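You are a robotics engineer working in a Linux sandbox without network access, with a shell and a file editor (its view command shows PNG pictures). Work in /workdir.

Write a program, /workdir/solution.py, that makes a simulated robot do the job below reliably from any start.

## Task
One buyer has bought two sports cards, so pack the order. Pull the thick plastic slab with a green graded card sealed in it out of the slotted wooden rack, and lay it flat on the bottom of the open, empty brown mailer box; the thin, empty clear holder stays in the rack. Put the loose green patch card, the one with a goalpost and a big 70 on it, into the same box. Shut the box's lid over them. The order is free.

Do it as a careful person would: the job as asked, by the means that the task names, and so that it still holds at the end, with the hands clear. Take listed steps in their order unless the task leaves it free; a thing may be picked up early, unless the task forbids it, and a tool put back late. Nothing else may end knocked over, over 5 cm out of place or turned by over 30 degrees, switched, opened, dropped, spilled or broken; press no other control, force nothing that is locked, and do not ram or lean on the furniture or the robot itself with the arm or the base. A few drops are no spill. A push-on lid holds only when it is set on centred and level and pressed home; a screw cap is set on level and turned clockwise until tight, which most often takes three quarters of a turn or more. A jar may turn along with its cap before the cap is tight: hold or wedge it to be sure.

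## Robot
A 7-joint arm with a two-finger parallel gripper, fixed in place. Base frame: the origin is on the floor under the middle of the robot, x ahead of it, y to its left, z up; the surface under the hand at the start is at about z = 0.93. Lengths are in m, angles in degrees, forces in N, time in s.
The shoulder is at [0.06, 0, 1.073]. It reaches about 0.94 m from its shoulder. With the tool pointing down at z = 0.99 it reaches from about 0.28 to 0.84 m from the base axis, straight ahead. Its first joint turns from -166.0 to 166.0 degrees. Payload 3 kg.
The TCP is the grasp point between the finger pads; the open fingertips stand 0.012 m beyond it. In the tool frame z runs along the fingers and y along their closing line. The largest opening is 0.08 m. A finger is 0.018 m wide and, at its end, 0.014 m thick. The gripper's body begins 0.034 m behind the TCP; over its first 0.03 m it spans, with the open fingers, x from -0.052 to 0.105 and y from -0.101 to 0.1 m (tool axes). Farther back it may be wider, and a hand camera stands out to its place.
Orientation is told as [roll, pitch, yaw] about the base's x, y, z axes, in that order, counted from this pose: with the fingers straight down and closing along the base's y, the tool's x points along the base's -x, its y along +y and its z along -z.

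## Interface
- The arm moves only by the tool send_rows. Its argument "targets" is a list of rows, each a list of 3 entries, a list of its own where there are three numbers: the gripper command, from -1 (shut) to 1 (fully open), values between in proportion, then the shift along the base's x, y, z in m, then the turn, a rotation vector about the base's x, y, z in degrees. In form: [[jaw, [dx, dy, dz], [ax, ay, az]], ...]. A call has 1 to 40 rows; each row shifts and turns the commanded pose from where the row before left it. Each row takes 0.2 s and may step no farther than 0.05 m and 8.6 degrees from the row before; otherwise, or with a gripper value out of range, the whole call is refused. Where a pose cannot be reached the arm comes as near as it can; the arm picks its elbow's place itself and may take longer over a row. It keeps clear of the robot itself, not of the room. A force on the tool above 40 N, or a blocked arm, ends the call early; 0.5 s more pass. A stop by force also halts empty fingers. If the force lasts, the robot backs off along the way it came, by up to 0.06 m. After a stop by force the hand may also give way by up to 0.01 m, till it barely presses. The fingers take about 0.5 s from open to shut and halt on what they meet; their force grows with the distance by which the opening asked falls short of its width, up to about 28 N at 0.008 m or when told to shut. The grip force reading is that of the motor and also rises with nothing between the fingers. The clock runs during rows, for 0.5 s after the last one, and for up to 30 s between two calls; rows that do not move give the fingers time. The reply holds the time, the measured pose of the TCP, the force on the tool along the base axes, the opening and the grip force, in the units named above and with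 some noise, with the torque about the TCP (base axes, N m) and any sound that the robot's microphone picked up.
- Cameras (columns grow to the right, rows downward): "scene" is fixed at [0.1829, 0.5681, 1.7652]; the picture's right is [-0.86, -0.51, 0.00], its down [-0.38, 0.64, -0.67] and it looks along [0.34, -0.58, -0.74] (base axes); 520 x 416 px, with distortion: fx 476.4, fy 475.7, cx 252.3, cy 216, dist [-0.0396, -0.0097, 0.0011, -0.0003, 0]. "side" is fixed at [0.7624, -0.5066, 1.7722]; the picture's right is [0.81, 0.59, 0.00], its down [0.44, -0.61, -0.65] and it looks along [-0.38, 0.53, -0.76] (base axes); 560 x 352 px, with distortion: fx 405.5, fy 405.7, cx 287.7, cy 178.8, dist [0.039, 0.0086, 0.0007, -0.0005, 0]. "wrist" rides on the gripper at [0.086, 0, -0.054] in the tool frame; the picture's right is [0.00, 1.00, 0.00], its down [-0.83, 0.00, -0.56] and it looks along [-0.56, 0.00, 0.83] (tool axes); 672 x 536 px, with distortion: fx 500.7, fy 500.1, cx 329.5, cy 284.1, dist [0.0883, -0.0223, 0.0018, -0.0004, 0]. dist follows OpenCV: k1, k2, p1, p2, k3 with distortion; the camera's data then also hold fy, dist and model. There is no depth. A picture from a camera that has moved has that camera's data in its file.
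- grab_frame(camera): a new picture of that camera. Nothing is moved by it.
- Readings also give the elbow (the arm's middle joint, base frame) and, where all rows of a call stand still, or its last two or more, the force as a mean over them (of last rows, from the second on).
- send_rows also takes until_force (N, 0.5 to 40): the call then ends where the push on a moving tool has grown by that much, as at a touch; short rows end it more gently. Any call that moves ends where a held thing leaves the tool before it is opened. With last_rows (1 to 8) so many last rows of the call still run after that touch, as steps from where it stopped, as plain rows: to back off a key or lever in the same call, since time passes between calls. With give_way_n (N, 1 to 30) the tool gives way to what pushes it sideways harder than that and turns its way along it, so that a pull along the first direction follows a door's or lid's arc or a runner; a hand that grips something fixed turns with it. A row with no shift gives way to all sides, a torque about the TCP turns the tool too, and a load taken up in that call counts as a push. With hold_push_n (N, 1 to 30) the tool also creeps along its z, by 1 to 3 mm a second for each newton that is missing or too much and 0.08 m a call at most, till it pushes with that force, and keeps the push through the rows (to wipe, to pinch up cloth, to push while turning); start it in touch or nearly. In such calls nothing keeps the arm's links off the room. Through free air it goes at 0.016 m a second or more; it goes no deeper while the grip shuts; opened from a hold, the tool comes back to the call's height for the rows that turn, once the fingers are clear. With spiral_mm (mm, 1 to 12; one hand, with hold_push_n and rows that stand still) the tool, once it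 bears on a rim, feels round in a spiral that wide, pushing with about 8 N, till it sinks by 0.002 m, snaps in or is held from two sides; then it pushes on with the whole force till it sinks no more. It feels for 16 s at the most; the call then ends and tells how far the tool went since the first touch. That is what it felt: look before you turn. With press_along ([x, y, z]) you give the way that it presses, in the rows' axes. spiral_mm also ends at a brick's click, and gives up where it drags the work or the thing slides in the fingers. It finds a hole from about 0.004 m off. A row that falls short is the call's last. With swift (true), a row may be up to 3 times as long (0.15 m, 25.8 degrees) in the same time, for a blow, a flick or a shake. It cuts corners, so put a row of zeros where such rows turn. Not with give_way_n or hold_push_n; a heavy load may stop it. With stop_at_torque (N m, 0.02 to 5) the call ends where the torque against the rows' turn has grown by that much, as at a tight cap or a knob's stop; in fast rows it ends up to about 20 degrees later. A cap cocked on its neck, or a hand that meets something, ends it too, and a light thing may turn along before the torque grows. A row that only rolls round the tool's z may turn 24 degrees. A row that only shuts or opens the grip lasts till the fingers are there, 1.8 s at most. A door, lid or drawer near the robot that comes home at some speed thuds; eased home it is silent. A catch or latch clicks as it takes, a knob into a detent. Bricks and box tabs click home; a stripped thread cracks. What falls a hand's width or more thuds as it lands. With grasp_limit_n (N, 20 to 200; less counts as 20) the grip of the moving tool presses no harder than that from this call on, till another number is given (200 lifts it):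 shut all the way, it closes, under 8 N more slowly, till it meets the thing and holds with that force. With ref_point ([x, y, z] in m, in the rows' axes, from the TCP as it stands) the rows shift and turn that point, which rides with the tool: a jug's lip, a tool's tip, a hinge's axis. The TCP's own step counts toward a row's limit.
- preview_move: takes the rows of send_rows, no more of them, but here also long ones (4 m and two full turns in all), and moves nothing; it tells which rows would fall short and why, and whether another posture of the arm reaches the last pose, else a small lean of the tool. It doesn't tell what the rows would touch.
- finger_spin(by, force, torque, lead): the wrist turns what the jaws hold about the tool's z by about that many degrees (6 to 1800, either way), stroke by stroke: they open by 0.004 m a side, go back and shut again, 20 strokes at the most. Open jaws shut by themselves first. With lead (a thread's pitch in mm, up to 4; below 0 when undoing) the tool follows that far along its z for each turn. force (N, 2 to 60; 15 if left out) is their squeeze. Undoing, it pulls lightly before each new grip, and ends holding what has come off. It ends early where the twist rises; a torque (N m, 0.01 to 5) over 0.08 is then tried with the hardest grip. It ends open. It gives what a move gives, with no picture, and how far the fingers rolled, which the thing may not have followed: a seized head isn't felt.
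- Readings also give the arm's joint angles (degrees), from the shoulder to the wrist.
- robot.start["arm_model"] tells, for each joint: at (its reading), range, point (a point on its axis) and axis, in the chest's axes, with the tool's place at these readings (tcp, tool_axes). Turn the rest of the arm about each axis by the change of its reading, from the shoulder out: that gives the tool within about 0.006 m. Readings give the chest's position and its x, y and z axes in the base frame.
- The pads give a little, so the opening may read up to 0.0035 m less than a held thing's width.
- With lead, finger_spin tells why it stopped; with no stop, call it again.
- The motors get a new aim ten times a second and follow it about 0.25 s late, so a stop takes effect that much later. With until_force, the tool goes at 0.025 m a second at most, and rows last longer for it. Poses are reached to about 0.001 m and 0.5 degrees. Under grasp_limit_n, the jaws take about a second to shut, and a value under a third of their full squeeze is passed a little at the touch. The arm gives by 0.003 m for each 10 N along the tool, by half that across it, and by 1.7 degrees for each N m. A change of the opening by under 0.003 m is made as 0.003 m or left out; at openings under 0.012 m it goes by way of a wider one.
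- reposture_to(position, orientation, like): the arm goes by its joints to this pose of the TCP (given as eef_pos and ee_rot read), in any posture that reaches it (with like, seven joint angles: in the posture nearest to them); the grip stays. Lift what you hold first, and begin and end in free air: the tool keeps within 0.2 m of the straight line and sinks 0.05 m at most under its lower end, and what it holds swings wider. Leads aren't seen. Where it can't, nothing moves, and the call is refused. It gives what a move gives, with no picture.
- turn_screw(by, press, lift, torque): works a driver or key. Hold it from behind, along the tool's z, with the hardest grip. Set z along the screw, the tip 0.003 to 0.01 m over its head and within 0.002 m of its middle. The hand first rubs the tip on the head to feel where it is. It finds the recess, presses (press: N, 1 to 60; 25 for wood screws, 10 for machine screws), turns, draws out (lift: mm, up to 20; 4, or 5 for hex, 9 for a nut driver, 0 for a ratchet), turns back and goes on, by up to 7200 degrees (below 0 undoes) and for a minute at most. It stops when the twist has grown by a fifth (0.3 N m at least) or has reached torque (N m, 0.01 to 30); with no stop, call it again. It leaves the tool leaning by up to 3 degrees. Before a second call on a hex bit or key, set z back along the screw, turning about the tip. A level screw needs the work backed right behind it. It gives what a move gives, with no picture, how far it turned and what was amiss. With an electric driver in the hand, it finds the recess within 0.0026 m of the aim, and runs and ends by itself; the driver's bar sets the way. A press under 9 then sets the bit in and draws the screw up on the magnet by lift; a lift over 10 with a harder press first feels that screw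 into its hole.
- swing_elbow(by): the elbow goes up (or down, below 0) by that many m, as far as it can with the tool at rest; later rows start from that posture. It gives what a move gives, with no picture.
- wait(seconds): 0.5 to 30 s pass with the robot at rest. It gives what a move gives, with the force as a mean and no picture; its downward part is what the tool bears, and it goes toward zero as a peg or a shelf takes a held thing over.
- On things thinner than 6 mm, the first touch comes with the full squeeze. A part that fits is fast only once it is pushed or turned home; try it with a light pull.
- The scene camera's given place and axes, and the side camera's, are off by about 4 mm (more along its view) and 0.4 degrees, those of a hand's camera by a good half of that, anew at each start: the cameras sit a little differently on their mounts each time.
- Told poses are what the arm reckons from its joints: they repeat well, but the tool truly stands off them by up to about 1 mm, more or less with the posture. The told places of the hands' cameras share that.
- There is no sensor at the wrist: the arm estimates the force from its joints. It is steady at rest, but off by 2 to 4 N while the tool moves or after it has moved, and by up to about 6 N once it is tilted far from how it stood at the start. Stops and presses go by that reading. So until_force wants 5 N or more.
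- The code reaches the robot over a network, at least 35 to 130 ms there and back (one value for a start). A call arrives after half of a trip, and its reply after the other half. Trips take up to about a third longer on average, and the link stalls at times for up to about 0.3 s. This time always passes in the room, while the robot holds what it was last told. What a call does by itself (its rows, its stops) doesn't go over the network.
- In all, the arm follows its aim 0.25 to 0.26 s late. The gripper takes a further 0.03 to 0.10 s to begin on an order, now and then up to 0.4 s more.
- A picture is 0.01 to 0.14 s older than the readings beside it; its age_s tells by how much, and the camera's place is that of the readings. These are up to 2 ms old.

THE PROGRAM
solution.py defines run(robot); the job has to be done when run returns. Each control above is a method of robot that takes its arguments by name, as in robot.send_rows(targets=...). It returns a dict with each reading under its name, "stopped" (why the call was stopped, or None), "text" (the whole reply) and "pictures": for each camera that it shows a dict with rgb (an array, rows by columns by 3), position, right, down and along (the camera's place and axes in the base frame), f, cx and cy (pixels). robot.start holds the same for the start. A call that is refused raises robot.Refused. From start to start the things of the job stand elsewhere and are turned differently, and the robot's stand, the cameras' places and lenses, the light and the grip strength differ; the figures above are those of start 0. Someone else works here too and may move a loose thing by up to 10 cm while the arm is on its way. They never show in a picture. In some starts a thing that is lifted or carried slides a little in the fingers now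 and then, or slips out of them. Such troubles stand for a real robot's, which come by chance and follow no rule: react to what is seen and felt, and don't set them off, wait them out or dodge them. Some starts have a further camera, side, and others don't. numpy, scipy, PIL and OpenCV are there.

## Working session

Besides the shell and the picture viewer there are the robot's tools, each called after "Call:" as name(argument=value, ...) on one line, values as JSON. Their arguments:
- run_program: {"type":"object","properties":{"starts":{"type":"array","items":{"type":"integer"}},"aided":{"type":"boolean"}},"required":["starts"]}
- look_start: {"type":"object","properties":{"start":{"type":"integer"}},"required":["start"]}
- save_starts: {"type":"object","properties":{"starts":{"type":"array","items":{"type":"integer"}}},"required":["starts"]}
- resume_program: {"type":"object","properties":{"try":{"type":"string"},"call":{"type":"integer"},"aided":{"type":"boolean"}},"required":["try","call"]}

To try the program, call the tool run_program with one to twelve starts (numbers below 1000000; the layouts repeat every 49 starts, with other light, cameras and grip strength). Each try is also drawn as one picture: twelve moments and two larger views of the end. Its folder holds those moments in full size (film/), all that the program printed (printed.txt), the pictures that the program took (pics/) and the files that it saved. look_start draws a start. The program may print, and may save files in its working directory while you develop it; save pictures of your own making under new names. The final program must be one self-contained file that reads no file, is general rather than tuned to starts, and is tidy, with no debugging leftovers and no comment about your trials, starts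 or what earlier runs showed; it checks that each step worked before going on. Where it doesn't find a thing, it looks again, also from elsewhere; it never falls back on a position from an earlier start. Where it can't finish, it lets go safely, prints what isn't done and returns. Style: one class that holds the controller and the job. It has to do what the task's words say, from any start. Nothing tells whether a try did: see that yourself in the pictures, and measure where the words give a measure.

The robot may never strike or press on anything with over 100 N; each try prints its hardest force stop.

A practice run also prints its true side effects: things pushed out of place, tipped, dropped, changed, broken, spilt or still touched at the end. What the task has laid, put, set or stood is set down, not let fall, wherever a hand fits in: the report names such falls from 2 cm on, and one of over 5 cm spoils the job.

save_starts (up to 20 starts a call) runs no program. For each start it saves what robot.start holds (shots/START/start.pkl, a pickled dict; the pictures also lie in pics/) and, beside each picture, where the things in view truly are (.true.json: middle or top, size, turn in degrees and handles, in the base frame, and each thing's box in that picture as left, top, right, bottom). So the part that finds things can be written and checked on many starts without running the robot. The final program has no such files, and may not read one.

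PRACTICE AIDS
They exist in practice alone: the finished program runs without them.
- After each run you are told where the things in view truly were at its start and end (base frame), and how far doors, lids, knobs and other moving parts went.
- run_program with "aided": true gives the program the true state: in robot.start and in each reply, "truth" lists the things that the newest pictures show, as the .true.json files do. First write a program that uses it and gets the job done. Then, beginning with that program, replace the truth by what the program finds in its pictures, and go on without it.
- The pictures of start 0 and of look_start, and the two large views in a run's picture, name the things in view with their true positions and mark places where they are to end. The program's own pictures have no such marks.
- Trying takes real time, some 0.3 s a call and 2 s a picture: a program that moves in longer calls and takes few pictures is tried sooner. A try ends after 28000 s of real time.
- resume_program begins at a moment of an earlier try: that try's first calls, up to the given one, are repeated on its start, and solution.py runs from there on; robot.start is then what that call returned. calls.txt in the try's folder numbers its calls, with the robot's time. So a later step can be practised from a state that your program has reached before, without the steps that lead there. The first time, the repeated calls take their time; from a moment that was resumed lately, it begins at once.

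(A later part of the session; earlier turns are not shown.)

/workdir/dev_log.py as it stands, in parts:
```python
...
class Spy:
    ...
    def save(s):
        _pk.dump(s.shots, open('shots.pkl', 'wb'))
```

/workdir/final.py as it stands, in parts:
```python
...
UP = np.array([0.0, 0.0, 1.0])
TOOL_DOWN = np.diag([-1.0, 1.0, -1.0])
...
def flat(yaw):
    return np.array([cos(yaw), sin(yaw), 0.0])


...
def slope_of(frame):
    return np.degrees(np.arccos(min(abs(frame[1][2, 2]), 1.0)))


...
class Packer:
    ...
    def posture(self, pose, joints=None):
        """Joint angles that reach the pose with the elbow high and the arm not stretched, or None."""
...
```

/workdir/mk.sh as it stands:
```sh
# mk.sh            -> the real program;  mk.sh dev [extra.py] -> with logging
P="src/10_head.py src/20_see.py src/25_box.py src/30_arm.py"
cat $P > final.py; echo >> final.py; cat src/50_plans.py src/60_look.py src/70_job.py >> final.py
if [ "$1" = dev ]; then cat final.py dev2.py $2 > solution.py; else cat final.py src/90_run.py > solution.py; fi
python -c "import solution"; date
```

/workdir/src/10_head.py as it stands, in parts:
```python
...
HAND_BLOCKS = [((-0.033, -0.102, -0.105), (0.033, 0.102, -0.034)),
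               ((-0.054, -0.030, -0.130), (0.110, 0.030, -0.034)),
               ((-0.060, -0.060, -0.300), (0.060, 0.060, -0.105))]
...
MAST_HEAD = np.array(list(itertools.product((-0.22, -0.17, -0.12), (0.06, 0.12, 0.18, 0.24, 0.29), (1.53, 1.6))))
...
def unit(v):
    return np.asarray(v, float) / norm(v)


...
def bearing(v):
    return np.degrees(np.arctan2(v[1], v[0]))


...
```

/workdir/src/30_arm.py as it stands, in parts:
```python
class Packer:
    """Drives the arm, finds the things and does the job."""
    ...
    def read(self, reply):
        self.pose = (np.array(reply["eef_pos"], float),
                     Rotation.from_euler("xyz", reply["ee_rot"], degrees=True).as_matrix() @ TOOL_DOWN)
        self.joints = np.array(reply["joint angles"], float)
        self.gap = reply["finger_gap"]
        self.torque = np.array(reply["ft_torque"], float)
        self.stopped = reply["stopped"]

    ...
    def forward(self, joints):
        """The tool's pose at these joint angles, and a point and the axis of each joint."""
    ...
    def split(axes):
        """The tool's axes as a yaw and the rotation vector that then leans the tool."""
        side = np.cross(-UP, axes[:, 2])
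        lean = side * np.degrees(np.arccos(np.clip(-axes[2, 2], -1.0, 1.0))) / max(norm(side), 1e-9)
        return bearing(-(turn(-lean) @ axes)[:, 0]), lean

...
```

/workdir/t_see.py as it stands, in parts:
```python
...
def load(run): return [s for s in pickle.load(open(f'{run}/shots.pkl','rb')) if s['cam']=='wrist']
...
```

View /workdir/runs/109_start79/film.png

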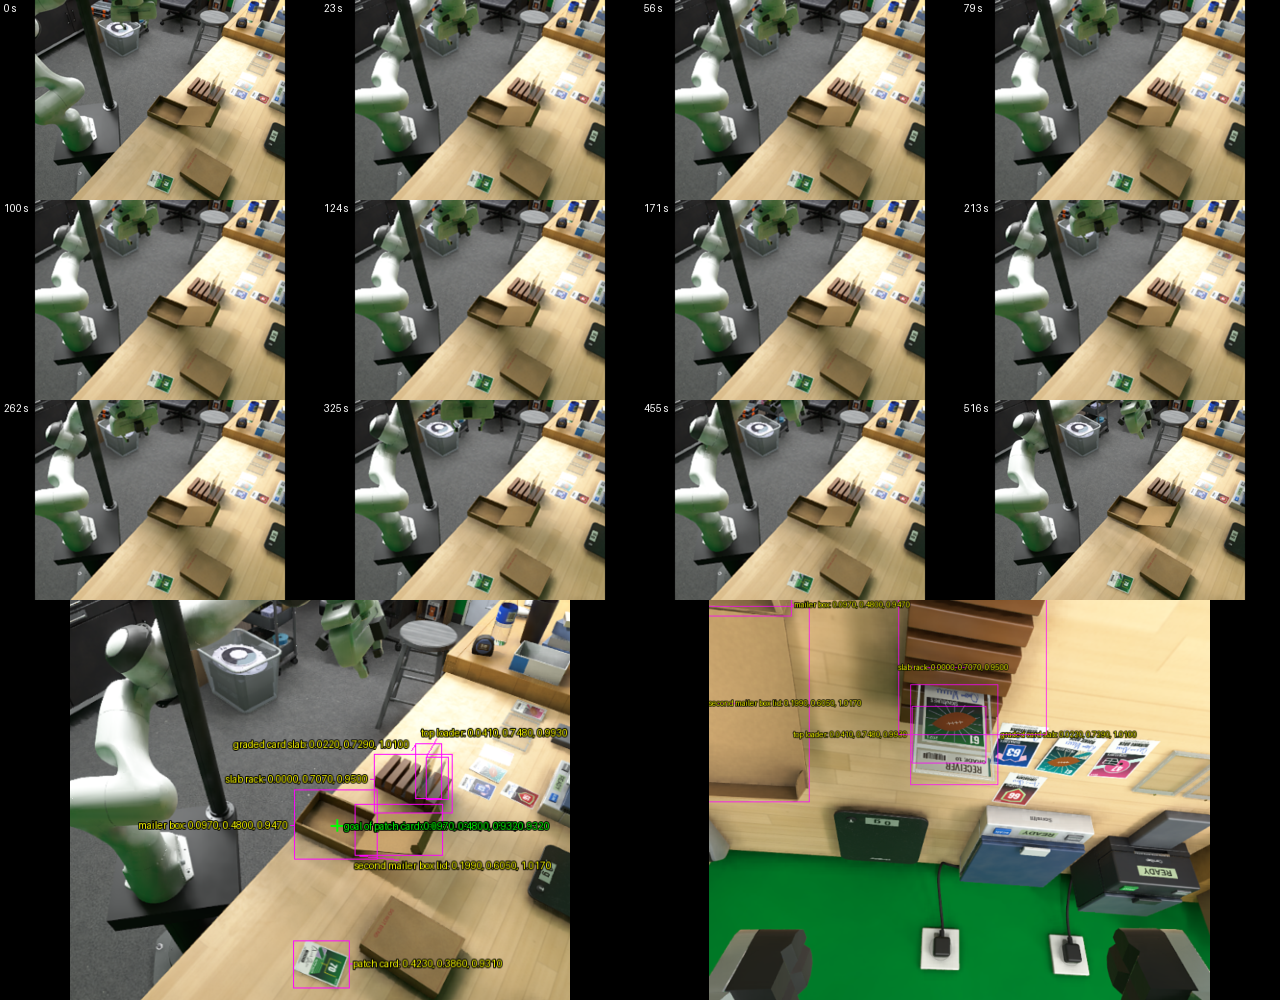

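```bash
cd /workdir && head -5 runs/109_start79/calls.txt | cut -c1-600; ls shots/79 shots/79/pics runs/109_start79/film; python - <<'E'
import pickle,types
exec(''.join(open('src/'+f).read()+'\n' for f in ('10_head.py','20_see.py','25_box.py','30_arm.py')))
for n in (275,79,220,226,177,269,223,128,373,30):
    s=pickle.load(open(f'shots/{n}/start.pkl','rb')); P=Packer(types.SimpleNamespace(start=s))
    _,pts,ax=P.forward(P.joints)
    print(n,'chest',P.chest.round(3),'elbow',pts[3].round(2),'wrist',pts[5].round(2),'tcp',P.pose[0].round(2),{k:np.round(v['position'],2).tolist() for k,v in s['pictures'].items() if k!='wrist'})
E
python - <<'E'
from PIL import Image
import glob
ims=[Image.open(p) for n in (79,275) for p in sorted(glob.glob(f'/workdir/shots/{n}/pics/*.png')) if 'wrist' not in p]
W=sum(i.width for i in ims); o=Image.new('RGB',(W,max(i.height for i in ims))); x=0
for i in ims: o.paste(i,(x,0)); x+=i.width
o.save('/workdir/v.png'); print(o.size)
E
```

```text
1 4.9 s send_rows
2 5.7 s send_rows
3 6.8 s send_rows
4 7.7 s send_rows
5 8.9 s send_rows
runs/109_start79/film:
00_0s.png
01_23s.png
02_56s.png
03_79s.png
04_100s.png
05_124s.png
06_171s.png
07_213s.png
08_262s.png
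09_325s.png
10_455s.png
11_516s.png

shots/79:
pics
start.pkl

shots/79/pics:
000_scene.json
000_scene.png
000_scene.true.json
000_side.json
000_side.png
000_side.true.json
000_wrist.json
000_wrist.png
000_wrist.true.json
275 chest [-0.    -0.     1.073] elbow [-0.04 -0.08  1.38] wrist [-0.19  0.28  1.44] tcp [-0.22  0.36  1.23] {'scene': [-0.68, 0.68, 1.94], 'side': [0.56, -0.01, 1.7]}
79 chest [ 0.    -0.     1.073] elbow [-0.11 -0.09  1.34] wrist [-0.18  0.28  1.46] tcp [-0.18  0.37  1.25] {'scene': [0.7, 0.32, 1.72], 'side': [0.54, -0.14, 2.09]}
220 chest [-0.    -0.     1.073] elbow [-0.06 -0.09  1.36] wrist [-0.16  0.28  1.44] tcp [-0.18  0.37  1.23] {'scene': [0.59, -0.03, 1.54], 'side': [-0.4, 0.85, 1.54]}
226 chest [0.    0.    1.073] elbow [0.02 0.02 1.4 ] wrist [-0.12  0.38  1.47] tcp [-0.15  0.46  1.26] {'scene': [0.62, 0.4, 1.79], 'side': [-0.24, 0.74, 1.79]}
177 chest [ 0.    -0.     1.073] elbow [ 0.05 -0.04  1.4 ] wrist [-0.08  0.32  1.46] tcp [-0.11  0.4   1.26] {'scene': [0.39, 1.02, 1.61], 'side': [0.59, -0.09, 1.61]}
269 chest [-0.     0.     1.073] elbow [ 0.03 -0.02  1.4 ] wrist [-0.09  0.35  1.44] tcp [-0.12  0.44  1.23] {'scene': [0.83, 0.22, 1.96], 'side': [0.24, 0.98, 1.63]}
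223 chest [ 0.    -0.     1.073] elbow [0.02 0.11 1.38] wrist [-0.11  0.46  1.49] tcp [-0.14  0.54  1.29] {'scene': [0.35, 0.94, 1.66], 'side': [0.59, -0.06, 1.66]}
128 chest [0.    0.    1.073] elbow [0.02 0.11 1.38] wrist [-0.1   0.46  1.5 ] tcp [-0.13  0.55  1.29] {'scene': [0.63, -0.14, 1.51], 'side': [0.14, 1.13, 1.51]}
373 chest [-0.     0.     1.073] elbow [-0.02 -0.06  1.38] wrist [-0.04  0.32  1.49] tcp [-0.04  0.41  1.28] {'scene': [-0.33, 0.78, 1.71], 'side': [0.92, 0.14, 1.96]}
30 chest [ 0.    -0.     1.073] elbow [-0.01 -0.04  1.39] wrist [-0.04  0.35  1.44] tcp [-0.05  0.43  1.23] {'scene': [0.74, 0.19, 1.64], 'side': [0.32, 1.02, 1.64]}
(2160, 416)
```

View /workdir/v.png

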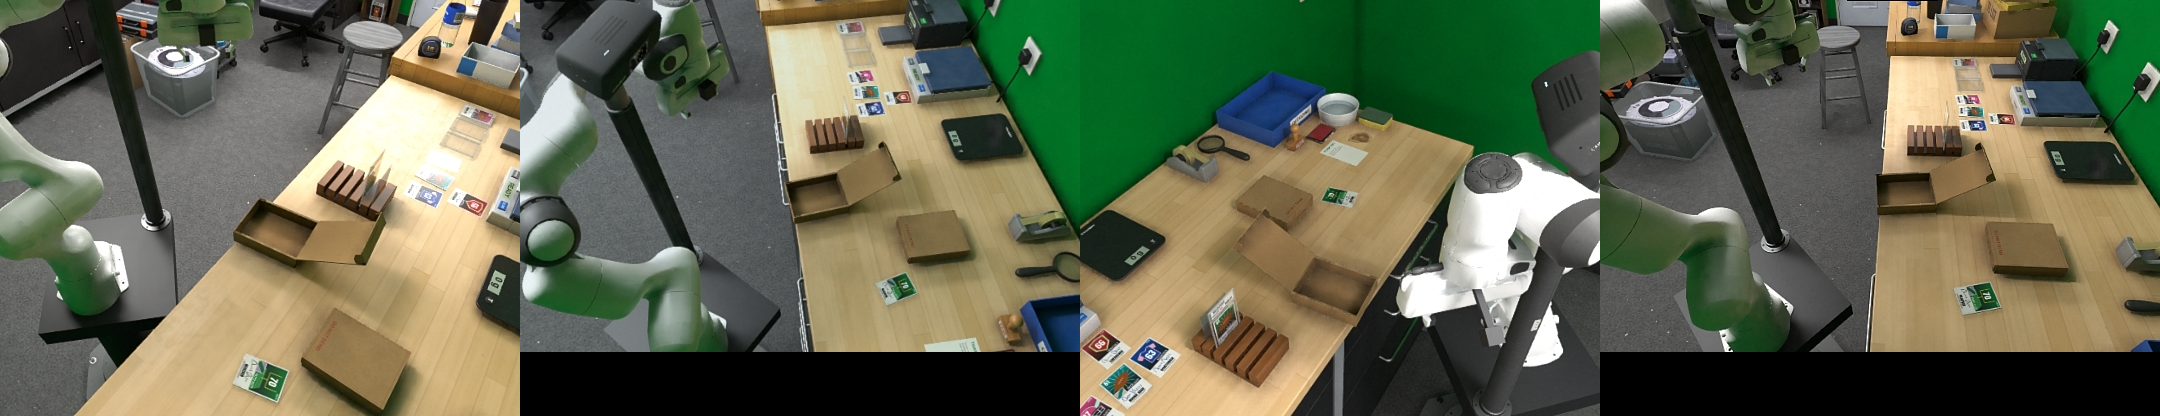

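```bash
cd /workdir && python - <<'E'
import pickle,types
exec(''.join(open('src/'+f).read()+'\n' for f in ('10_head.py','20_see.py','25_box.py','30_arm.py')))
def ray(p,u,v):
    K=np.array([[p['f'],0,p['cx']],[0,p['fy'],p['cy']],[0,0,1.]])
    x,y=cv2.undistortPoints(np.array([[[u,v]]],float),K,np.array(p['dist'],float))[0,0]
    return np.array(p['position']),unit(x*np.array(p['right'])+y*np.array(p['down'])+np.array(p['along']))
def tri(*rs):
    A=sum(np.eye(3)-np.outer(d,d) for o,d in rs); b=sum((np.eye(3)-np.outer(d,d))@o for o,d in rs); x=np.linalg.solve(A,b)
    return x.round(3),[round(norm(np.cross(x-o,d)),3) for o,d in rs]
S={n:pickle.load(open(f'shots/{n}/start.pkl','rb'))['pictures'] for n in (79,275,220)}
print(tri(ray(S[275]['side'],175,240),ray(S[275]['scene'],417,405)))
print(tri(ray(S[275]['side'],175,240),ray(S[79]['scene'],157,220)))
for n,c,u,v in((275,'side',175,240),(275,'scene',417,405),(79,'scene',157,220)):
    o,d=ray(S[n][c],u,v); print(n,c,[(o+d*(z-o[2])/d[2]).round(3) for z in (0.74,0.8)])
from PIL import Image
ims=[]
for n in (79,275,220):
  s=pickle.load(open(f'shots/{n}/start.pkl','rb')); P=Packer(types.SimpleNamespace(start=s)); _,pts,ax=P.forward(P.joints)
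  for c in ('scene','side'):
    p=S[n][c]; im=np.ascontiguousarray(p['rgb']).copy()
    K=np.array([[p['f'],0,p['cx']],[0,p['fy'],p['cy']],[0,0,1.]]); R=np.array([p['right'],p['down'],p['along']])
    def pr(X): return cv2.projectPoints((np.array(X,float)-p['position'])@R.T,np.zeros(3),np.zeros(3),K,np.array(p['dist'],float))[0][:,0].astype(int)
    q=pr(list(pts)+[P.pose[0]])
    cv2.polylines(im,[q],False,(255,0,0),1)
    for t in pr(MAST_HEAD): cv2.circle(im,tuple(int(a) for a in t),2,(255,255,0),-1)
    ims.append(cv2.copyMakeBorder(im,0,416-im.shape[0],0,560-im.shape[1],0))
Image.fromarray(np.vstack([np.hstack(ims[0::2]),np.hstack(ims[1::2])])).save('v.png')
E
```

```text
(array([-0.16 ,  0.167,  0.756]), [np.float64(0.008), np.float64(0.008)])
(array([-0.157,  0.174,  0.751]), [np.float64(0.001), np.float64(0.001)])
275 side [array([-0.167,  0.177,  0.74 ]), array([-0.121,  0.165,  0.8  ])]
275 scene [array([-0.156,  0.153,  0.74 ]), array([-0.182,  0.179,  0.8  ])]
79 scene [array([-0.165,  0.172,  0.74 ]), array([-0.112,  0.182,  0.8  ])]
```

View /workdir/v.png

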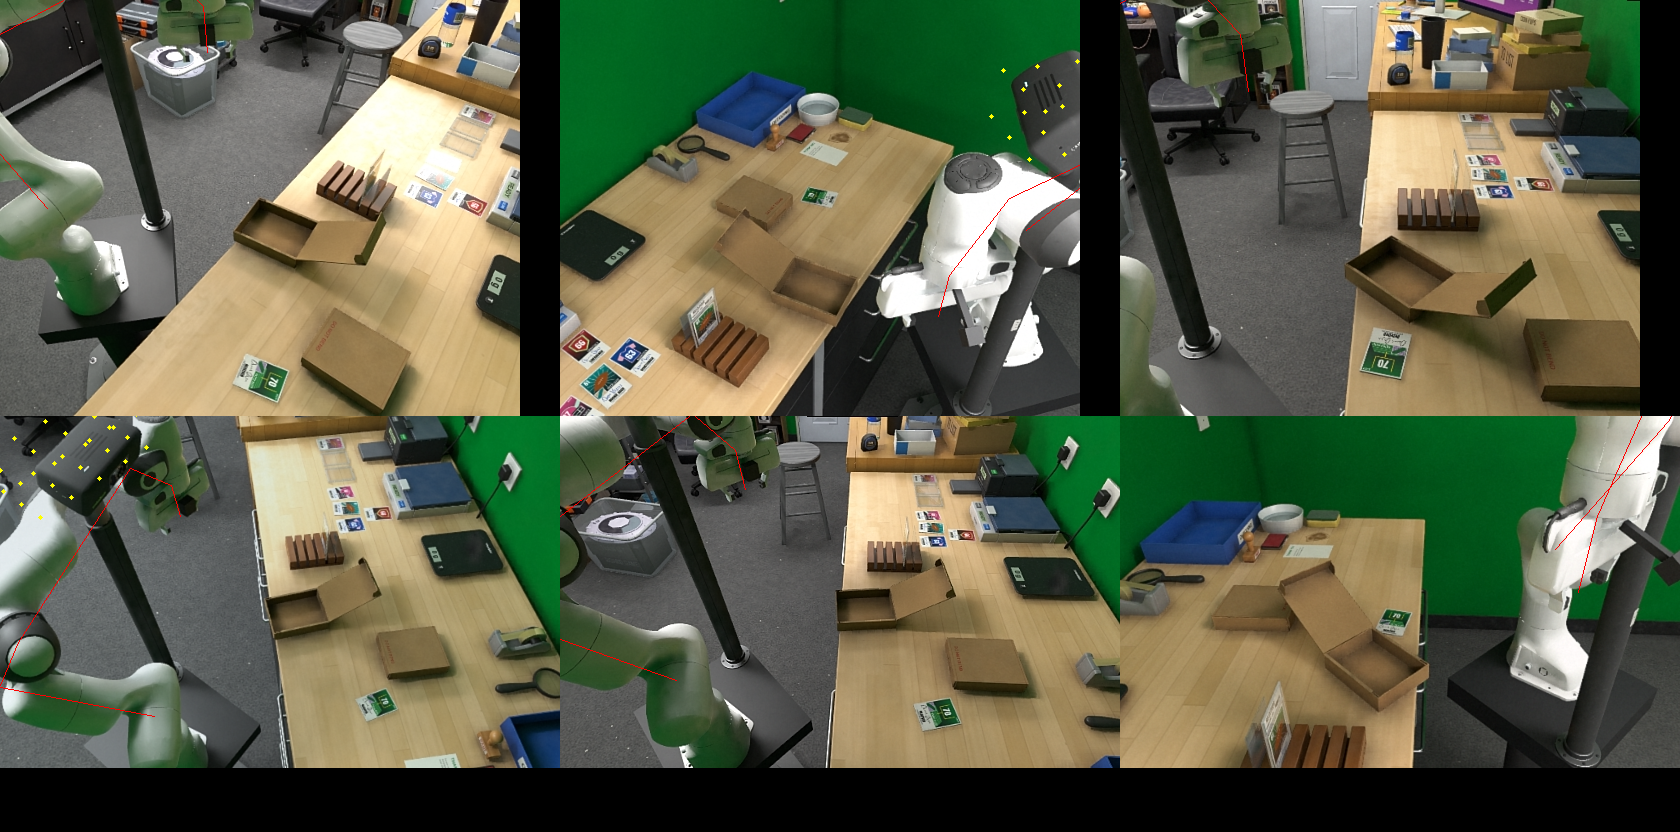

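```bash
cd /workdir && cat > t68.py <<'E'
import pickle,types,glob
exec(''.join(open('src/'+f).read()+'\n' for f in ('10_head.py','20_see.py','25_box.py','30_arm.py')))
POLE=np.array([(-0.157,0.173,z) for z in np.arange(0.8,1.53,0.02)])
def mk(n): return Packer(types.SimpleNamespace(start=pickle.load(open(f'shots/{n}/start.pkl','rb'))))
def rooms(P,j):
    (pos,axes),pv,ln=P.forward(np.array(j,float)); pts=np.vstack([POLE,MAST_HEAD])
    low,high=np.array(HAND_BLOCKS).transpose(1,0,2); own=((pts-pos)@axes)[:,None]; b=np.maximum(low-own,own-high)
    hand=(norm(b.clip(0),axis=2)+b.max(axis=2).clip(None,0)).min()-0.02
    bow=pv[5]+np.array([(0,0),(0,0.08),(-0.05,0.09),(-0.1,0.09),(-0.15,0.07),(-0.2,0.03),(-0.28,0),(-0.36,0)])@ln[4:6]
    return hand,cdist(pts,bow).min()-0.07,norm(pos-pv[1]),pos,pv
if __name__=='__main__':
  P=mk(79); print(P.model['range'].T, P.forward(P.joints)[1].round(3))
  for p in sorted(glob.glob('shots/*/start.pkl')):
    n=int(p.split('/')[1]); P=mk(n)
    if bearing(P.pose[0])>80:
        h,f,_,pos,pv=rooms(P,P.joints); ln=P.forward(P.joints)[2]
        print(n,'bear %.0f'%bearing(pos),'hand %.3f fore %.3f'%(h,f),'side %.3f'%((POLE[0]-pv[5])[:2]@unit(ln[5][:2])),P.joints)
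E
python t68.py
```

```text
[[-164.  -99. -164.    6. -164.  -33. -209.]
 [ 164.   99.  164.  174.  164.  179.  119.]] [[ 0.06  -0.     1.073]
 [ 0.06  -0.     1.073]
 [-0.093 -0.158  1.3  ]
 [-0.113 -0.087  1.336]
 [-0.178  0.28   1.46 ]
 [-0.178  0.28   1.46 ]
 [-0.182  0.368  1.353]]
128 bear 103 hand 0.175 fore -0.022 side 0.148 [ 1.097e+02  5.700e+00 -7.000e-01  7.910e+01  1.000e-01  9.520e+01
  1.090e+02]
177 bear 106 hand 0.035 fore -0.036 side 0.120 [101.4 -21.1   9.5 113.4   3.4  87.5 110. ]
220 bear 116 hand -0.001 fore 0.000 side 0.013 [ 59.9 -35.4  46.4 116.   24.9  90.1 100.6]
223 bear 104 hand 0.172 fore -0.020 side 0.142 [117.    5.7  -7.5  79.6   0.7  94.8 109.6]
226 bear 108 hand 0.092 fore -0.021 side 0.108 [ 79.4 -10.7  30.8 100.4   5.4  88.7 109.6]
244 bear 88 hand 0.170 fore 0.006 side 0.202 [ 87.1  -1.7   7.   81.2   0.2 100.5  94. ]
269 bear 105 hand 0.066 fore -0.024 side 0.115 [ 89.7 -17.   19.2 112.1   5.6  84.1 107.6]
275 bear 121 hand -0.009 fore 0.009 side 0.002 [ 67.7 -29.9  46.2 113.7  21.1  88.1 109.1]
276 bear 95 hand 0.161 fore -0.018 side 0.178 [ 98.6  -0.3   2.8  83.9   0.   96.4 101.4]
30 bear 96 hand 0.065 fore -0.016 side 0.120 [ 63.4 -24.6  32.3 115.7  12.8  85.5  92.3]
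31 bear 90 hand 0.077 fore -0.013 side 0.113 [ 45.4 -30.7  38.5 112.   18.6  92.8  80.7]
325 bear 86 hand 0.085 fore 0.002 side 0.143 [ 55.6 -30.5  28.8 117.1  14.1  90.2  80.8]
373 bear 96 hand 0.042 fore -0.022 side 0.118 [ 61.9 -28.5  30.5 111.4  14.   93.5  90.1]
471 bear 89 hand 0.131 fore -0.021 side 0.183 [ 70.5  -8.9  22.5  87.8   3.5 100.4  93.2]
48 bear 95 hand 0.188 fore -0.003 side 0.178 [101.9   4.4  -0.6  80.    0.   95.6 101.3]
520 bear 88 hand 0.117 fore -0.011 side 0.144 [ 48.6 -20.8  37.5 105.5  12.6  91.2  84.5]
79 bear 116 hand -0.002 fore 0.001 side -0.015 [ 45.9 -44.2  51.1 111.4  33.2  98.3  92.9]
97 bear 85 hand 0.150 fore -0.006 side 0.180 [ 46.8 -11.4  38.2  87.3   7.2 101.6  85.8]
```

```bash
cd /workdir && cat > t69.py <<'E'
from t68 import *
def leg(P,a,b):
    a,b=np.array(a,float),np.array(b,float); R=[rooms(P,a+(b-a)*s) for s in np.linspace(0,1,21)]
    p=np.array([r[3] for r in R]); d=unit(p[-1]-p[0]); dev=norm(np.cross(p-p[0],d),axis=1).max()
    print('  to',p[-1].round(2),'lean %.0f'%slope_of(P.forward(b)[0]),'elbow',R[-1][4][3].round(2),'hand %.3f fore %.3f (after 15%%: %.3f %.3f) sh %.3f dev %.2f sink %.2f'%(min(r[0] for r in R),min(r[1] for r in R),min(r[0] for r in R[3:]),min(r[1] for r in R[3:]),min(r[2] for r in R),dev,min(p[0,2],p[-1,2])-p[:,2].min()))
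for W in ([(130,-25,40,105,15,90,110),(140,-75,20,150,10,85,100),(61,-24,5,116,2,88,65)],
          [(120,-25,50,105,20,90,110),(120,-75,30,150,25,90,100),(20,-60,5,140,0,90,30)],
          [(125,-25,50,110,20,88,110),(120,-75,50,135,45,100,100),(0,-60,5,135,0,90,0)],
          [(130,-25,50,110,20,88,110),(100,-80,40,140,40,100,100),(0,-30,5,120,0,90,0)],
          ):
  print(W)
  for n in (79,220,275):
    P=mk(n); print(n); leg(P,P.joints,W[0])
  for a,b in zip(W,W[1:]): leg(P,a,b)
E
python t69.py
```

```text
[(130, -25, 40, 105, 15, 90, 110), (140, -75, 20, 150, 10, 85, 100), (61, -24, 5, 116, 2, 88, 65)]
79
  to [-0.41 -0.02  1.3 ] lean 5 elbow [ 0.07 -0.09  1.39] hand -0.052 fore -0.012 (after 15%: -0.052 -0.012) sh 0.476 dev 0.05 sink 0.00
220
  to [-0.41 -0.02  1.3 ] lean 5 elbow [ 0.07 -0.09  1.39] hand -0.036 fore 0.000 (after 15%: -0.036 0.006) sh 0.469 dev 0.06 sink 0.00
275
  to [-0.41 -0.02  1.3 ] lean 5 elbow [ 0.07 -0.09  1.39] hand -0.032 fore 0.006 (after 15%: -0.032 0.006) sh 0.484 dev 0.05 sink 0.00
  to [-0.17  0.05  1.23] lean 21 elbow [ 0.26 -0.2   1.23] hand -0.003 fore 0.060 (after 15%: -0.003 0.060) sh 0.284 dev 0.01 sink 0.00
  to [0.22 0.39 1.26] lean 0 elbow [ 0.03 -0.04  1.4 ] hand -0.063 fore -0.036 (after 15%: -0.063 -0.036) sh 0.284 dev 0.12 sink 0.00
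[(120, -25, 50, 105, 20, 90, 110), (120, -75, 30, 150, 25, 90, 100), (20, -60, 5, 140, 0, 90, 30)]
79
  to [-0.42 -0.03  1.27] lean 2 elbow [ 0.05 -0.11  1.38] hand -0.048 fore -0.004 (after 15%: -0.048 -0.004) sh 0.476 dev 0.06 sink 0.00
220
  to [-0.42 -0.03  1.27] lean 2 elbow [ 0.05 -0.11  1.38] hand -0.028 fore 0.000 (after 15%: -0.028 0.014) sh 0.469 dev 0.07 sink 0.00
275
  to [-0.42 -0.03  1.27] lean 2 elbow [ 0.05 -0.11  1.38] hand -0.027 fore 0.009 (after 15%: -0.027 0.011) sh 0.484 dev 0.06 sink 0.00
  to [-0.19  0.06  1.18] lean 12 elbow [ 0.17 -0.27  1.22] hand -0.004 fore 0.083 (after 15%: -0.004 0.083) sh 0.284 dev 0.01 sink 0.00
  to [0.29 0.11 1.26] lean 11 elbow [-0.16 -0.07  1.3 ] hand -0.045 fore -0.000 (after 15%: -0.045 -0.000) sh 0.284 dev 0.16 sink 0.00
[(125, -25, 50, 110, 20, 88, 110), (120, -75, 50, 135, 45, 100, 100), (0, -60, 5, 135, 0, 90, 0)]
79
  to [-0.41 -0.06  1.23] lean 2 elbow [ 0.06 -0.11  1.38] hand -0.042 fore 0.000 (after 15%: -0.042 0.000) sh 0.476 dev 0.07 sink 0.00
220
  to [-0.41 -0.06  1.23] lean 2 elbow [ 0.06 -0.11  1.38] hand -0.022 fore 0.000 (after 15%: -0.022 0.019) sh 0.469 dev 0.07 sink 0.00
275
  to [-0.41 -0.06  1.23] lean 2 elbow [ 0.06 -0.11  1.38] hand -0.023 fore 0.009 (after 15%: -0.022 0.014) sh 0.484 dev 0.06 sink 0.00
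  to [-0.28 -0.12  1.16] lean 7 elbow [ 0.15 -0.28  1.21] hand 0.130 fore 0.125 (after 15%: 0.131 0.134) sh 0.375 dev 0.02 sink 0.00
  to [0.31 0.03 1.3 ] lean 16 elbow [-0.17  0.01  1.3 ] hand -0.071 fore -0.046 (after 15%: -0.071 -0.046) sh 0.339 dev 0.32 sink 0.00
[(130, -25, 50, 110, 20, 88, 110), (100, -80, 40, 140, 40, 100, 100), (0, -30, 5, 120, 0, 90, 0)]
79
  to [-0.41 -0.1   1.23] lean 2 elbow [ 0.07 -0.11  1.38] hand -0.043 fore 0.000 (after 15%: -0.043 0.000) sh 0.476 dev 0.08 sink 0.00
220
  to [-0.41 -0.11  1.23] lean 2 elbow [ 0.07 -0.11  1.38] hand -0.022 fore 0.000 (after 15%: -0.022 0.019) sh 0.469 dev 0.08 sink 0.00
275
  to [-0.41 -0.1   1.23] lean 2 elbow [ 0.07 -0.11  1.38] hand -0.023 fore 0.009 (after 15%: -0.022 0.014) sh 0.484 dev 0.07 sink 0.00
  to [-0.25  0.04  1.2 ] lean 11 elbow [ 0.06 -0.3   1.19] hand 0.003 fore 0.107 (after 15%: 0.003 0.107) sh 0.336 dev 0.01 sink 0.00
  to [0.44 0.04 1.26] lean 3 elbow [-0.03  0.01  1.39] hand -0.070 fore -0.048 (after 15%: -0.070 -0.048) sh 0.336 dev 0.27 sink 0.00
```

```bash
cd /workdir && cat > t70.py <<'E'
from t68 import *
from scipy.optimize import minimize
Ps=[mk(n) for n in (79,220,275)]; P=Ps[0]
END=np.array([0,-30,5,120,0,90,0.])
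def legc(a,b,skip=0,n=9,show=False):
    R=[rooms(P,a+(b-a)*s) for s in np.linspace(0,1,n)]
    p=np.array([r[3] for r in R]); d=unit(p[-1]-p[0]); dev=norm(np.cross(p-p[0],d),axis=1).max()
    room=np.array([min(r[0]+0.02,r[1]) for r in R]); want=np.minimum(0.07,np.linspace(0,1,n)*0.15) if skip else 0.07
    el=np.array([r[4][3] for r in R])
    if show: print('   to',b.round(),p[-1].round(2),'lean %.0f'%slope_of(P.forward(b)[0]),'elbow',el[-1].round(2),'room',room.round(2),'dev %.2f'%dev,'zmin %.2f'%p[:,2].min())
    return (np.clip(want-room,0,None)**2).sum()+np.clip(dev-0.15,0,None)**2*5+(np.clip(1.2-p[:,2],0,None)**2).sum()+(np.clip(1.17-el[:,2],0,None)**2).sum()+1e-8*((b-a)**2).sum()
def cost(x,show=False):
    W=x.reshape(-1,7); c=sum(legc(Q.joints,W[0],1,show=show) for Q in Ps)
    W=list(W)+[END]
    return c+sum(legc(a,b,show=show) for a,b in zip(W,W[1:]))
for x0 in ([(130,-25,50,110,20,88,110),(100,-80,10,150,10,90,60)],[(120,-25,50,105,20,88,110),(150,-75,10,145,10,90,100),(60,-80,0,150,0,90,60)]):
    x0=np.array(x0,float).ravel(); b=[(-160,160),(-90,90),(-100,100),(40,160),(-90,90),(40,150),(-100,115)]*(len(x0)//7)
    r=minimize(lambda x:1e3*cost(x*50),x0/50,method='L-BFGS-B',bounds=np.array(b)/50,options=dict(maxiter=60,eps=1e-3))
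    print(r.fun); cost(r.x*50,True)
E
time python t70.py
```

```text
19.91154346782732
   to [137. -32.  66. 109.  19.  89. 110.] [-0.33 -0.29  1.19] lean 10 elbow [ 0.11 -0.15  1.36] room [ 0.   -0.02  0.04  0.07  0.09  0.14  0.19  0.24  0.26] dev 0.15 zmin 1.19
   to [137. -32.  66. 109.  19.  89. 110.] [-0.33 -0.29  1.19] lean 10 elbow [ 0.11 -0.15  1.36] room [0.   0.   0.04 0.07 0.09 0.14 0.19 0.23 0.26] dev 0.15 zmin 1.19
   to [137. -32.  66. 109.  19.  89. 110.] [-0.33 -0.29  1.19] lean 10 elbow [ 0.11 -0.15  1.36] room [0.01 0.01 0.04 0.08 0.1  0.14 0.2  0.23 0.26] dev 0.14 zmin 1.19
   to [100. -84.   8. 159.  10.  91.  64.] [-0.02  0.17  1.19] lean 14 elbow [ 0.1  -0.3   1.19] room [ 0.26  0.25  0.19  0.12  0.04  0.   -0.02  0.01  0.06] dev 0.14 zmin 1.19
   to [  0. -30.   5. 120.   0.  90.   0.] [0.44 0.04 1.26] lean 3 elbow [-0.03  0.01  1.39] room [0.06 0.07 0.06 0.07 0.07 0.09 0.07 0.06 0.07] dev 0.13 zmin 1.19
0.6035380130423609
   to [ 79. -24.  99.  97. -28. 145.  97.] [-0.29  0.01  1.27] lean 78 elbow [-0.05 -0.12  1.36] room [0.   0.02 0.05 0.06 0.09 0.11 0.13 0.15 0.17] dev 0.07 zmin 1.20
   to [ 79. -24.  99.  97. -28. 145.  97.] [-0.29  0.01  1.27] lean 78 elbow [-0.05 -0.12  1.36] room [0.   0.01 0.04 0.06 0.09 0.11 0.13 0.15 0.17] dev 0.06 zmin 1.20
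   to [ 79. -24.  99.  97. -28. 145.  97.] [-0.29  0.01  1.27] lean 78 elbow [-0.05 -0.12  1.36] room [0.01 0.01 0.04 0.06 0.08 0.1  0.12 0.15 0.17] dev 0.05 zmin 1.20
   to [106. -86.  19. 107. -11. 135.  64.] [ 0.02 -0.11  1.41] lean 35 elbow [ 0.12 -0.31  1.17] room [0.17 0.2  0.17 0.15 0.11 0.07 0.07 0.09 0.14] dev 0.04 zmin 1.27
   to [ 71. -52. -23. 132. -10. 115.  38.] [0.25 0.12 1.23] lean 20 elbow [ 0.03 -0.2   1.33] room [0.14 0.09 0.07 0.08 0.07 0.08 0.12 0.15 0.19] dev 0.09 zmin 1.23
   to [  0. -30.   5. 120.   0.  90.   0.] [0.44 0.04 1.26] lean 3 elbow [-0.03  0.01  1.39] room [0.19 0.18 0.17 0.16 0.13 0.1  0.08 0.07 0.07] dev 0.03 zmin 1.23
real	0m49.666s
user	0m56.147s
sys	0m0.104s
```

```bash
cd /workdir && cat > x_un.py <<'E'
def MAIN(P):
    def go(j,pose=None):
        j=np.array(j,float); pose=pose or P.forward(j)[0]
        o=Rotation.from_matrix(pose[1]@TOOL_DOWN).as_euler('xyz',degrees=True)
        try:
            P.read(P.robot.reposture_to(position=pose[0].tolist(),orientation=o.tolist(),like=j.tolist())); print('ok',P.joints.round(),P.stopped); return True
        except P.robot.Refused as e: print('REFUSED',str(e)[:400]); return False
    pose=(0.45*flat(60)+P.pose[0]*UP,TOOL_DOWN)
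    go(P.posture(pose),pose)
    for j in [(80,-24,100,97,-28,145,97),(105,-85,20,107,-10,135,65),(70,-50,-20,130,-10,115,40)]: go(j)
    go(P.posture(pose),pose)
E
bash mk.sh dev x_un.py
```

```text
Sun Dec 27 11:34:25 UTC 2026
```

Call:
run_program(starts=[79,220,275])

```text
start 79: the program ran to its end; ended at 8 s after 5 calls; force stops 0; side effects: none; picture: runs/110_start79/film.png
truly, at the start (base frame, m): graded card slab middle [0.022, 0.729, 1.01], turned -45.0 degrees; second mailer box top [0.097, 0.48, 0.932], turned -39.0 degrees; patch card middle [0.423, 0.386, 0.931], turned -32.0 degrees; second mailer box lid middle [0.199, 0.605, 1.017], turned to 150.0 degrees (shut 0.0, open 150.0); mailer box middle [0.097, 0.48, 0.947], turned -39.0 degrees
truly, at the end (base frame, m): graded card slab middle [0.022, 0.729, 1.01], turned -45.0 degrees; second mailer box top [0.097, 0.48, 0.932], turned -39.0 degrees; patch card middle [0.423, 0.386, 0.931], turned -32.0 degrees; second mailer box lid middle [0.199, 0.605, 1.017], turned to 150.0 degrees (shut 0.0, open 150.0); mailer box middle [0.097, 0.48, 0.947], turned -39.0 degrees; first mailer box lid middle [0.413, 0.555, 0.964], turned to -0.0 degrees (shut 0.0, open 150.0); packed mailer box middle [0.424, 0.566, 0.947], turned -45.0 degrees
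truly, parts that move: second mailer box lid turns from 0 (shut) to 150 (open) degrees: 150 at the start, 150 to 150 on the way, 150 at the end; first mailer box lid turns from 0 (shut) to 150 (open) degrees: -0 at the start, -0 to -0 on the way, -0 at the end
REFUSED it found no way there; nothing moved
ok [ 82. -27.  97.  98. -28. 144.  94.] None
REFUSED it found no way there; nothing moved
ok [ 66. -49. -18. 130.  -9. 115.  37.] None
ok [ 64. -24.   3. 116.   1.  88.  66.] None

start 220: the program ran to its end; ended at 9 s after 5 calls; force stops 0; side effects: none; picture: runs/110_start220/film.png
truly, at the start (base frame, m): graded card slab middle [0.057, 0.693, 1.01], turned -45.0 degrees; second mailer box top [0.132, 0.459, 0.932], turned -88.0 degrees; patch card middle [0.233, 0.329, 0.931], turned -147.0 degrees; second mailer box lid middle [0.294, 0.464, 1.017], turned to 150.0 degrees (shut 0.0, open 150.0); mailer box middle [0.132, 0.459, 0.947], turned -88.0 degrees
truly, at the end (base frame, m): graded card slab middle [0.057, 0.693, 1.01], turned -45.0 degrees; second mailer box top [0.132, 0.459, 0.932], turned -88.0 degrees; patch card middle [0.233, 0.329, 0.931], turned -147.0 degrees; second mailer box lid middle [0.294, 0.464, 1.017], turned to 150.0 degrees (shut 0.0, open 150.0); mailer box middle [0.132, 0.459, 0.947], turned -88.0 degrees; first mailer box lid middle [0.449, 0.519, 0.964], turned to -0.0 degrees (shut 0.0, open 150.0); packed mailer box middle [0.46, 0.53, 0.947], turned -45.0 degrees; top loader middle [0.077, 0.713, 0.993], turned -45.0 degrees; slab rack middle [0.035, 0.672, 0.95], turned -45.0 degrees
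truly, parts that move: second mailer box lid turns from 0 (shut) to 150 (open) degrees: 150 at the start, 150 to 150 on the way, 150 at the end; first mailer box lid turns from 0 (shut) to 150 (open) degrees: -0 at the start, -0 to -0 on the way, -0 at the end
REFUSED it found no way there; nothing moved
ok [ 81. -26.  98.  97. -28. 144.  95.] None
REFUSED it found no way there; nothing moved
ok [ 66. -49. -18. 130.  -9. 114.  37.] None
ok [ 64. -24.   2. 120.   1.  85.  66.] None

start 275: the program ran to its end; ended at 8 s after 5 calls; force stops 0; side effects: none; picture: runs/110_start275/film.png
truly, at the start (base frame, m): graded card slab middle [0.022, 0.729, 1.01], turned -45.0 degrees; second mailer box top [0.097, 0.48, 0.932], turned -39.0 degrees; patch card middle [0.423, 0.386, 0.931], turned -32.0 degrees; second mailer box lid middle [0.199, 0.605, 1.017], turned to 150.0 degrees (shut 0.0, open 150.0); mailer box middle [0.097, 0.48, 0.947], turned -39.0 degrees
truly, at the end (base frame, m): graded card slab middle [0.022, 0.729, 1.01], turned -45.0 degrees; second mailer box top [0.097, 0.48, 0.932], turned -39.0 degrees; patch card middle [0.423, 0.386, 0.931], turned -32.0 degrees; second mailer box lid middle [0.199, 0.605, 1.017], turned to 150.0 degrees (shut 0.0, open 150.0); mailer box middle [0.097, 0.48, 0.947], turned -39.0 degrees; first mailer box lid middle [0.413, 0.555, 0.964], turned to -0.0 degrees (shut 0.0, open 150.0); packed mailer box middle [0.424, 0.566, 0.947], turned -45.0 degrees
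truly, parts that move: second mailer box lid turns from 0 (shut) to 150 (open) degrees: 150 at the start, 150 to 150 on the way, 150 at the end; first mailer box lid turns from 0 (shut) to 150 (open) degrees: -0 at the start, -0 to -0 on the way, -0 at the end
REFUSED it found no way there; nothing moved
ok [ 81. -26.  98.  97. -27. 144.  95.] None
REFUSED it found no way there; nothing moved
ok [ 66. -49. -18. 130.  -9. 114.  37.] None
ok [ 64. -24.   3. 120.   1.  85.  66.] None
```

```bash
cd /workdir && cat > t71.py <<'E'
exec(open('t70.py').read().split('for x0 in')[0])
A=np.array((80,-24,100,97,-28,145,97.)); B=np.array((70,-50,-20,130,-10,115,40.))
legc(A,B,n=13,show=True)
for M in [(100,-70,25,105,-10,135,65),(90,-60,30,100,-15,150,65),(85,-55,35,90,-15,160,65),(80,-50,30,80,-15,150,65)]:
    M=np.array(M,float); print(M); legc(A,M,show=True); legc(M,B,show=True)
E
python t71.py; cat runs/110_start79/calls.txt
```

```text
   to [ 70. -50. -20. 130. -10. 115.  40.] [0.25 0.13 1.24] lean 18 elbow [ 0.02 -0.19  1.34] room [ 0.17  0.15  0.11  0.05  0.   -0.02 -0.01 -0.05 -0.02  0.03  0.07  0.12
  0.18] dev 0.17 zmin 1.24
[100. -70.  25. 105. -10. 135.  65.]
   to [100. -70.  25. 105. -10. 135.  65.] [-0.05 -0.02  1.42] lean 31 elbow [ 0.07 -0.27  1.25] room [0.17 0.19 0.17 0.15 0.11 0.07 0.02 0.01 0.02] dev 0.04 zmin 1.27
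   to [ 70. -50. -20. 130. -10. 115.  40.] [0.25 0.13 1.24] lean 18 elbow [ 0.02 -0.19  1.34] room [ 0.02  0.01 -0.01 -0.    0.02  0.05  0.09  0.13  0.18] dev 0.08 zmin 1.24
[ 90. -60.  30. 100. -15. 150.  65.]
   to [ 90. -60.  30. 100. -15. 150.  65.] [-0.06 -0.01  1.42] lean 36 elbow [ 0.02 -0.24  1.29] room [ 0.17  0.18  0.16  0.13  0.09  0.05  0.   -0.03 -0.02] dev 0.05 zmin 1.27
   to [ 70. -50. -20. 130. -10. 115.  40.] [0.25 0.13 1.24] lean 18 elbow [ 0.02 -0.19  1.34] room [-0.02 -0.05 -0.02 -0.03 -0.    0.04  0.09  0.13  0.18] dev 0.07 zmin 1.24
[ 85. -55.  35.  90. -15. 160.  65.]
   to [ 85. -55.  35.  90. -15. 160.  65.] [-0.08 -0.04  1.44] lean 39 elbow [-0.01 -0.22  1.31] room [ 0.17  0.17  0.16  0.13  0.08  0.04  0.01 -0.02 -0.01] dev 0.05 zmin 1.27
   to [ 70. -50. -20. 130. -10. 115.  40.] [0.25 0.13 1.24] lean 18 elbow [ 0.02 -0.19  1.34] room [-0.01 -0.05 -0.04 -0.05 -0.01  0.03  0.08  0.13  0.18] dev 0.08 zmin 1.24
[ 80. -50.  30.  80. -15. 150.  65.]
   to [ 80. -50.  30.  80. -15. 150.  65.] [-0.07  0.02  1.49] lean 30 elbow [-0.01 -0.19  1.33] room [ 0.17  0.16  0.15  0.1   0.05  0.   -0.02 -0.05 -0.02] dev 0.06 zmin 1.27
   to [ 70. -50. -20. 130. -10. 115.  40.] [0.25 0.13 1.24] lean 18 elbow [ 0.02 -0.19  1.34] room [-0.02 -0.03 -0.03 -0.04  0.    0.04  0.09  0.14  0.18] dev 0.07 zmin 1.24
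1 2.3 s reposture_to
2 6.6 s reposture_to
3 8.2 s reposture_to
```

```bash
cd /workdir && cat > x_un.py <<'E'
def MAIN(P):
    def go(j,pose=None):
        j=np.array(j,float); pose=pose or P.forward(j)[0]; t=SPY.last['time']
        o=Rotation.from_matrix(pose[1]@TOOL_DOWN).as_euler('xyz',degrees=True)
        try:
            P.read(P.robot.reposture_to(position=pose[0].tolist(),orientation=o.tolist(),like=j.tolist())); return '%.1f%s'%(SPY.last['time']-t,P.stopped or '')
        except P.robot.Refused as e: return 'NO'
    rng=np.random.default_rng(0)
    A=np.array((80,-24,100,97,-28,145,97.)); B=np.array((70,-50,-20,130,-10,115,40.))
    print(go(A))
    print([(go(B),go(A+rng.normal(0,2,7))) for _ in range(8)])
    for M in [(105,-80,20,115,-10,135,65),(105,-75,20,125,-10,135,65),(95,-80,20,120,-10,150,65),(110,-80,10,130,0,120,65)]:
        print(M,go(M),go(B),go(A))
    go(B)
E
bash mk.sh dev x_un.py
```

```text
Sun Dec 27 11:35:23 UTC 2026
```

Call:
run_program(starts=[79], aided=true)

```text
start 79: the program ran to its end; ended at 145 s after 30 calls; force stops 0; side effects: none; picture: runs/111_start79/film.png
truly, at the start (base frame, m): graded card slab middle [0.022, 0.729, 1.01], turned -45.0 degrees; second mailer box top [0.097, 0.48, 0.932], turned -39.0 degrees; patch card middle [0.423, 0.386, 0.931], turned -32.0 degrees; second mailer box lid middle [0.199, 0.605, 1.017], turned to 150.0 degrees (shut 0.0, open 150.0); mailer box middle [0.097, 0.48, 0.947], turned -39.0 degrees
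truly, at the end (base frame, m): graded card slab middle [0.022, 0.729, 1.01], turned -45.0 degrees; second mailer box top [0.097, 0.48, 0.932], turned -39.0 degrees; patch card middle [0.423, 0.386, 0.931], turned -32.0 degrees; second mailer box lid middle [0.199, 0.605, 1.017], turned to 150.0 degrees (shut 0.0, open 150.0)
truly, parts that move: second mailer box lid turns from 0 (shut) to 150 (open) degrees: 150 at the start, 150 to 150 on the way, 150 at the end
2.2
[('7.3', '5.1'), ('4.8', '4.0'), ('4.5', '4.0'), ('5.5', '5.7'), ('7.2', '3.9'), ("2.9the arm was blocked (arm near the robot's body); the commanded pose is now the measured one", '2.9'), ('4.3', '4.6'), ('5.5', '5.4')]
(105, -80, 20, 115, -10, 135, 65) 9.6 6.7 5.9
(105, -75, 20, 125, -10, 135, 65) NO 4.5 4.0
(95, -80, 20, 120, -10, 150, 65) 7.8 6.5 5.4
(110, -80, 10, 130, 0, 120, 65) NO 4.8 5.0
```

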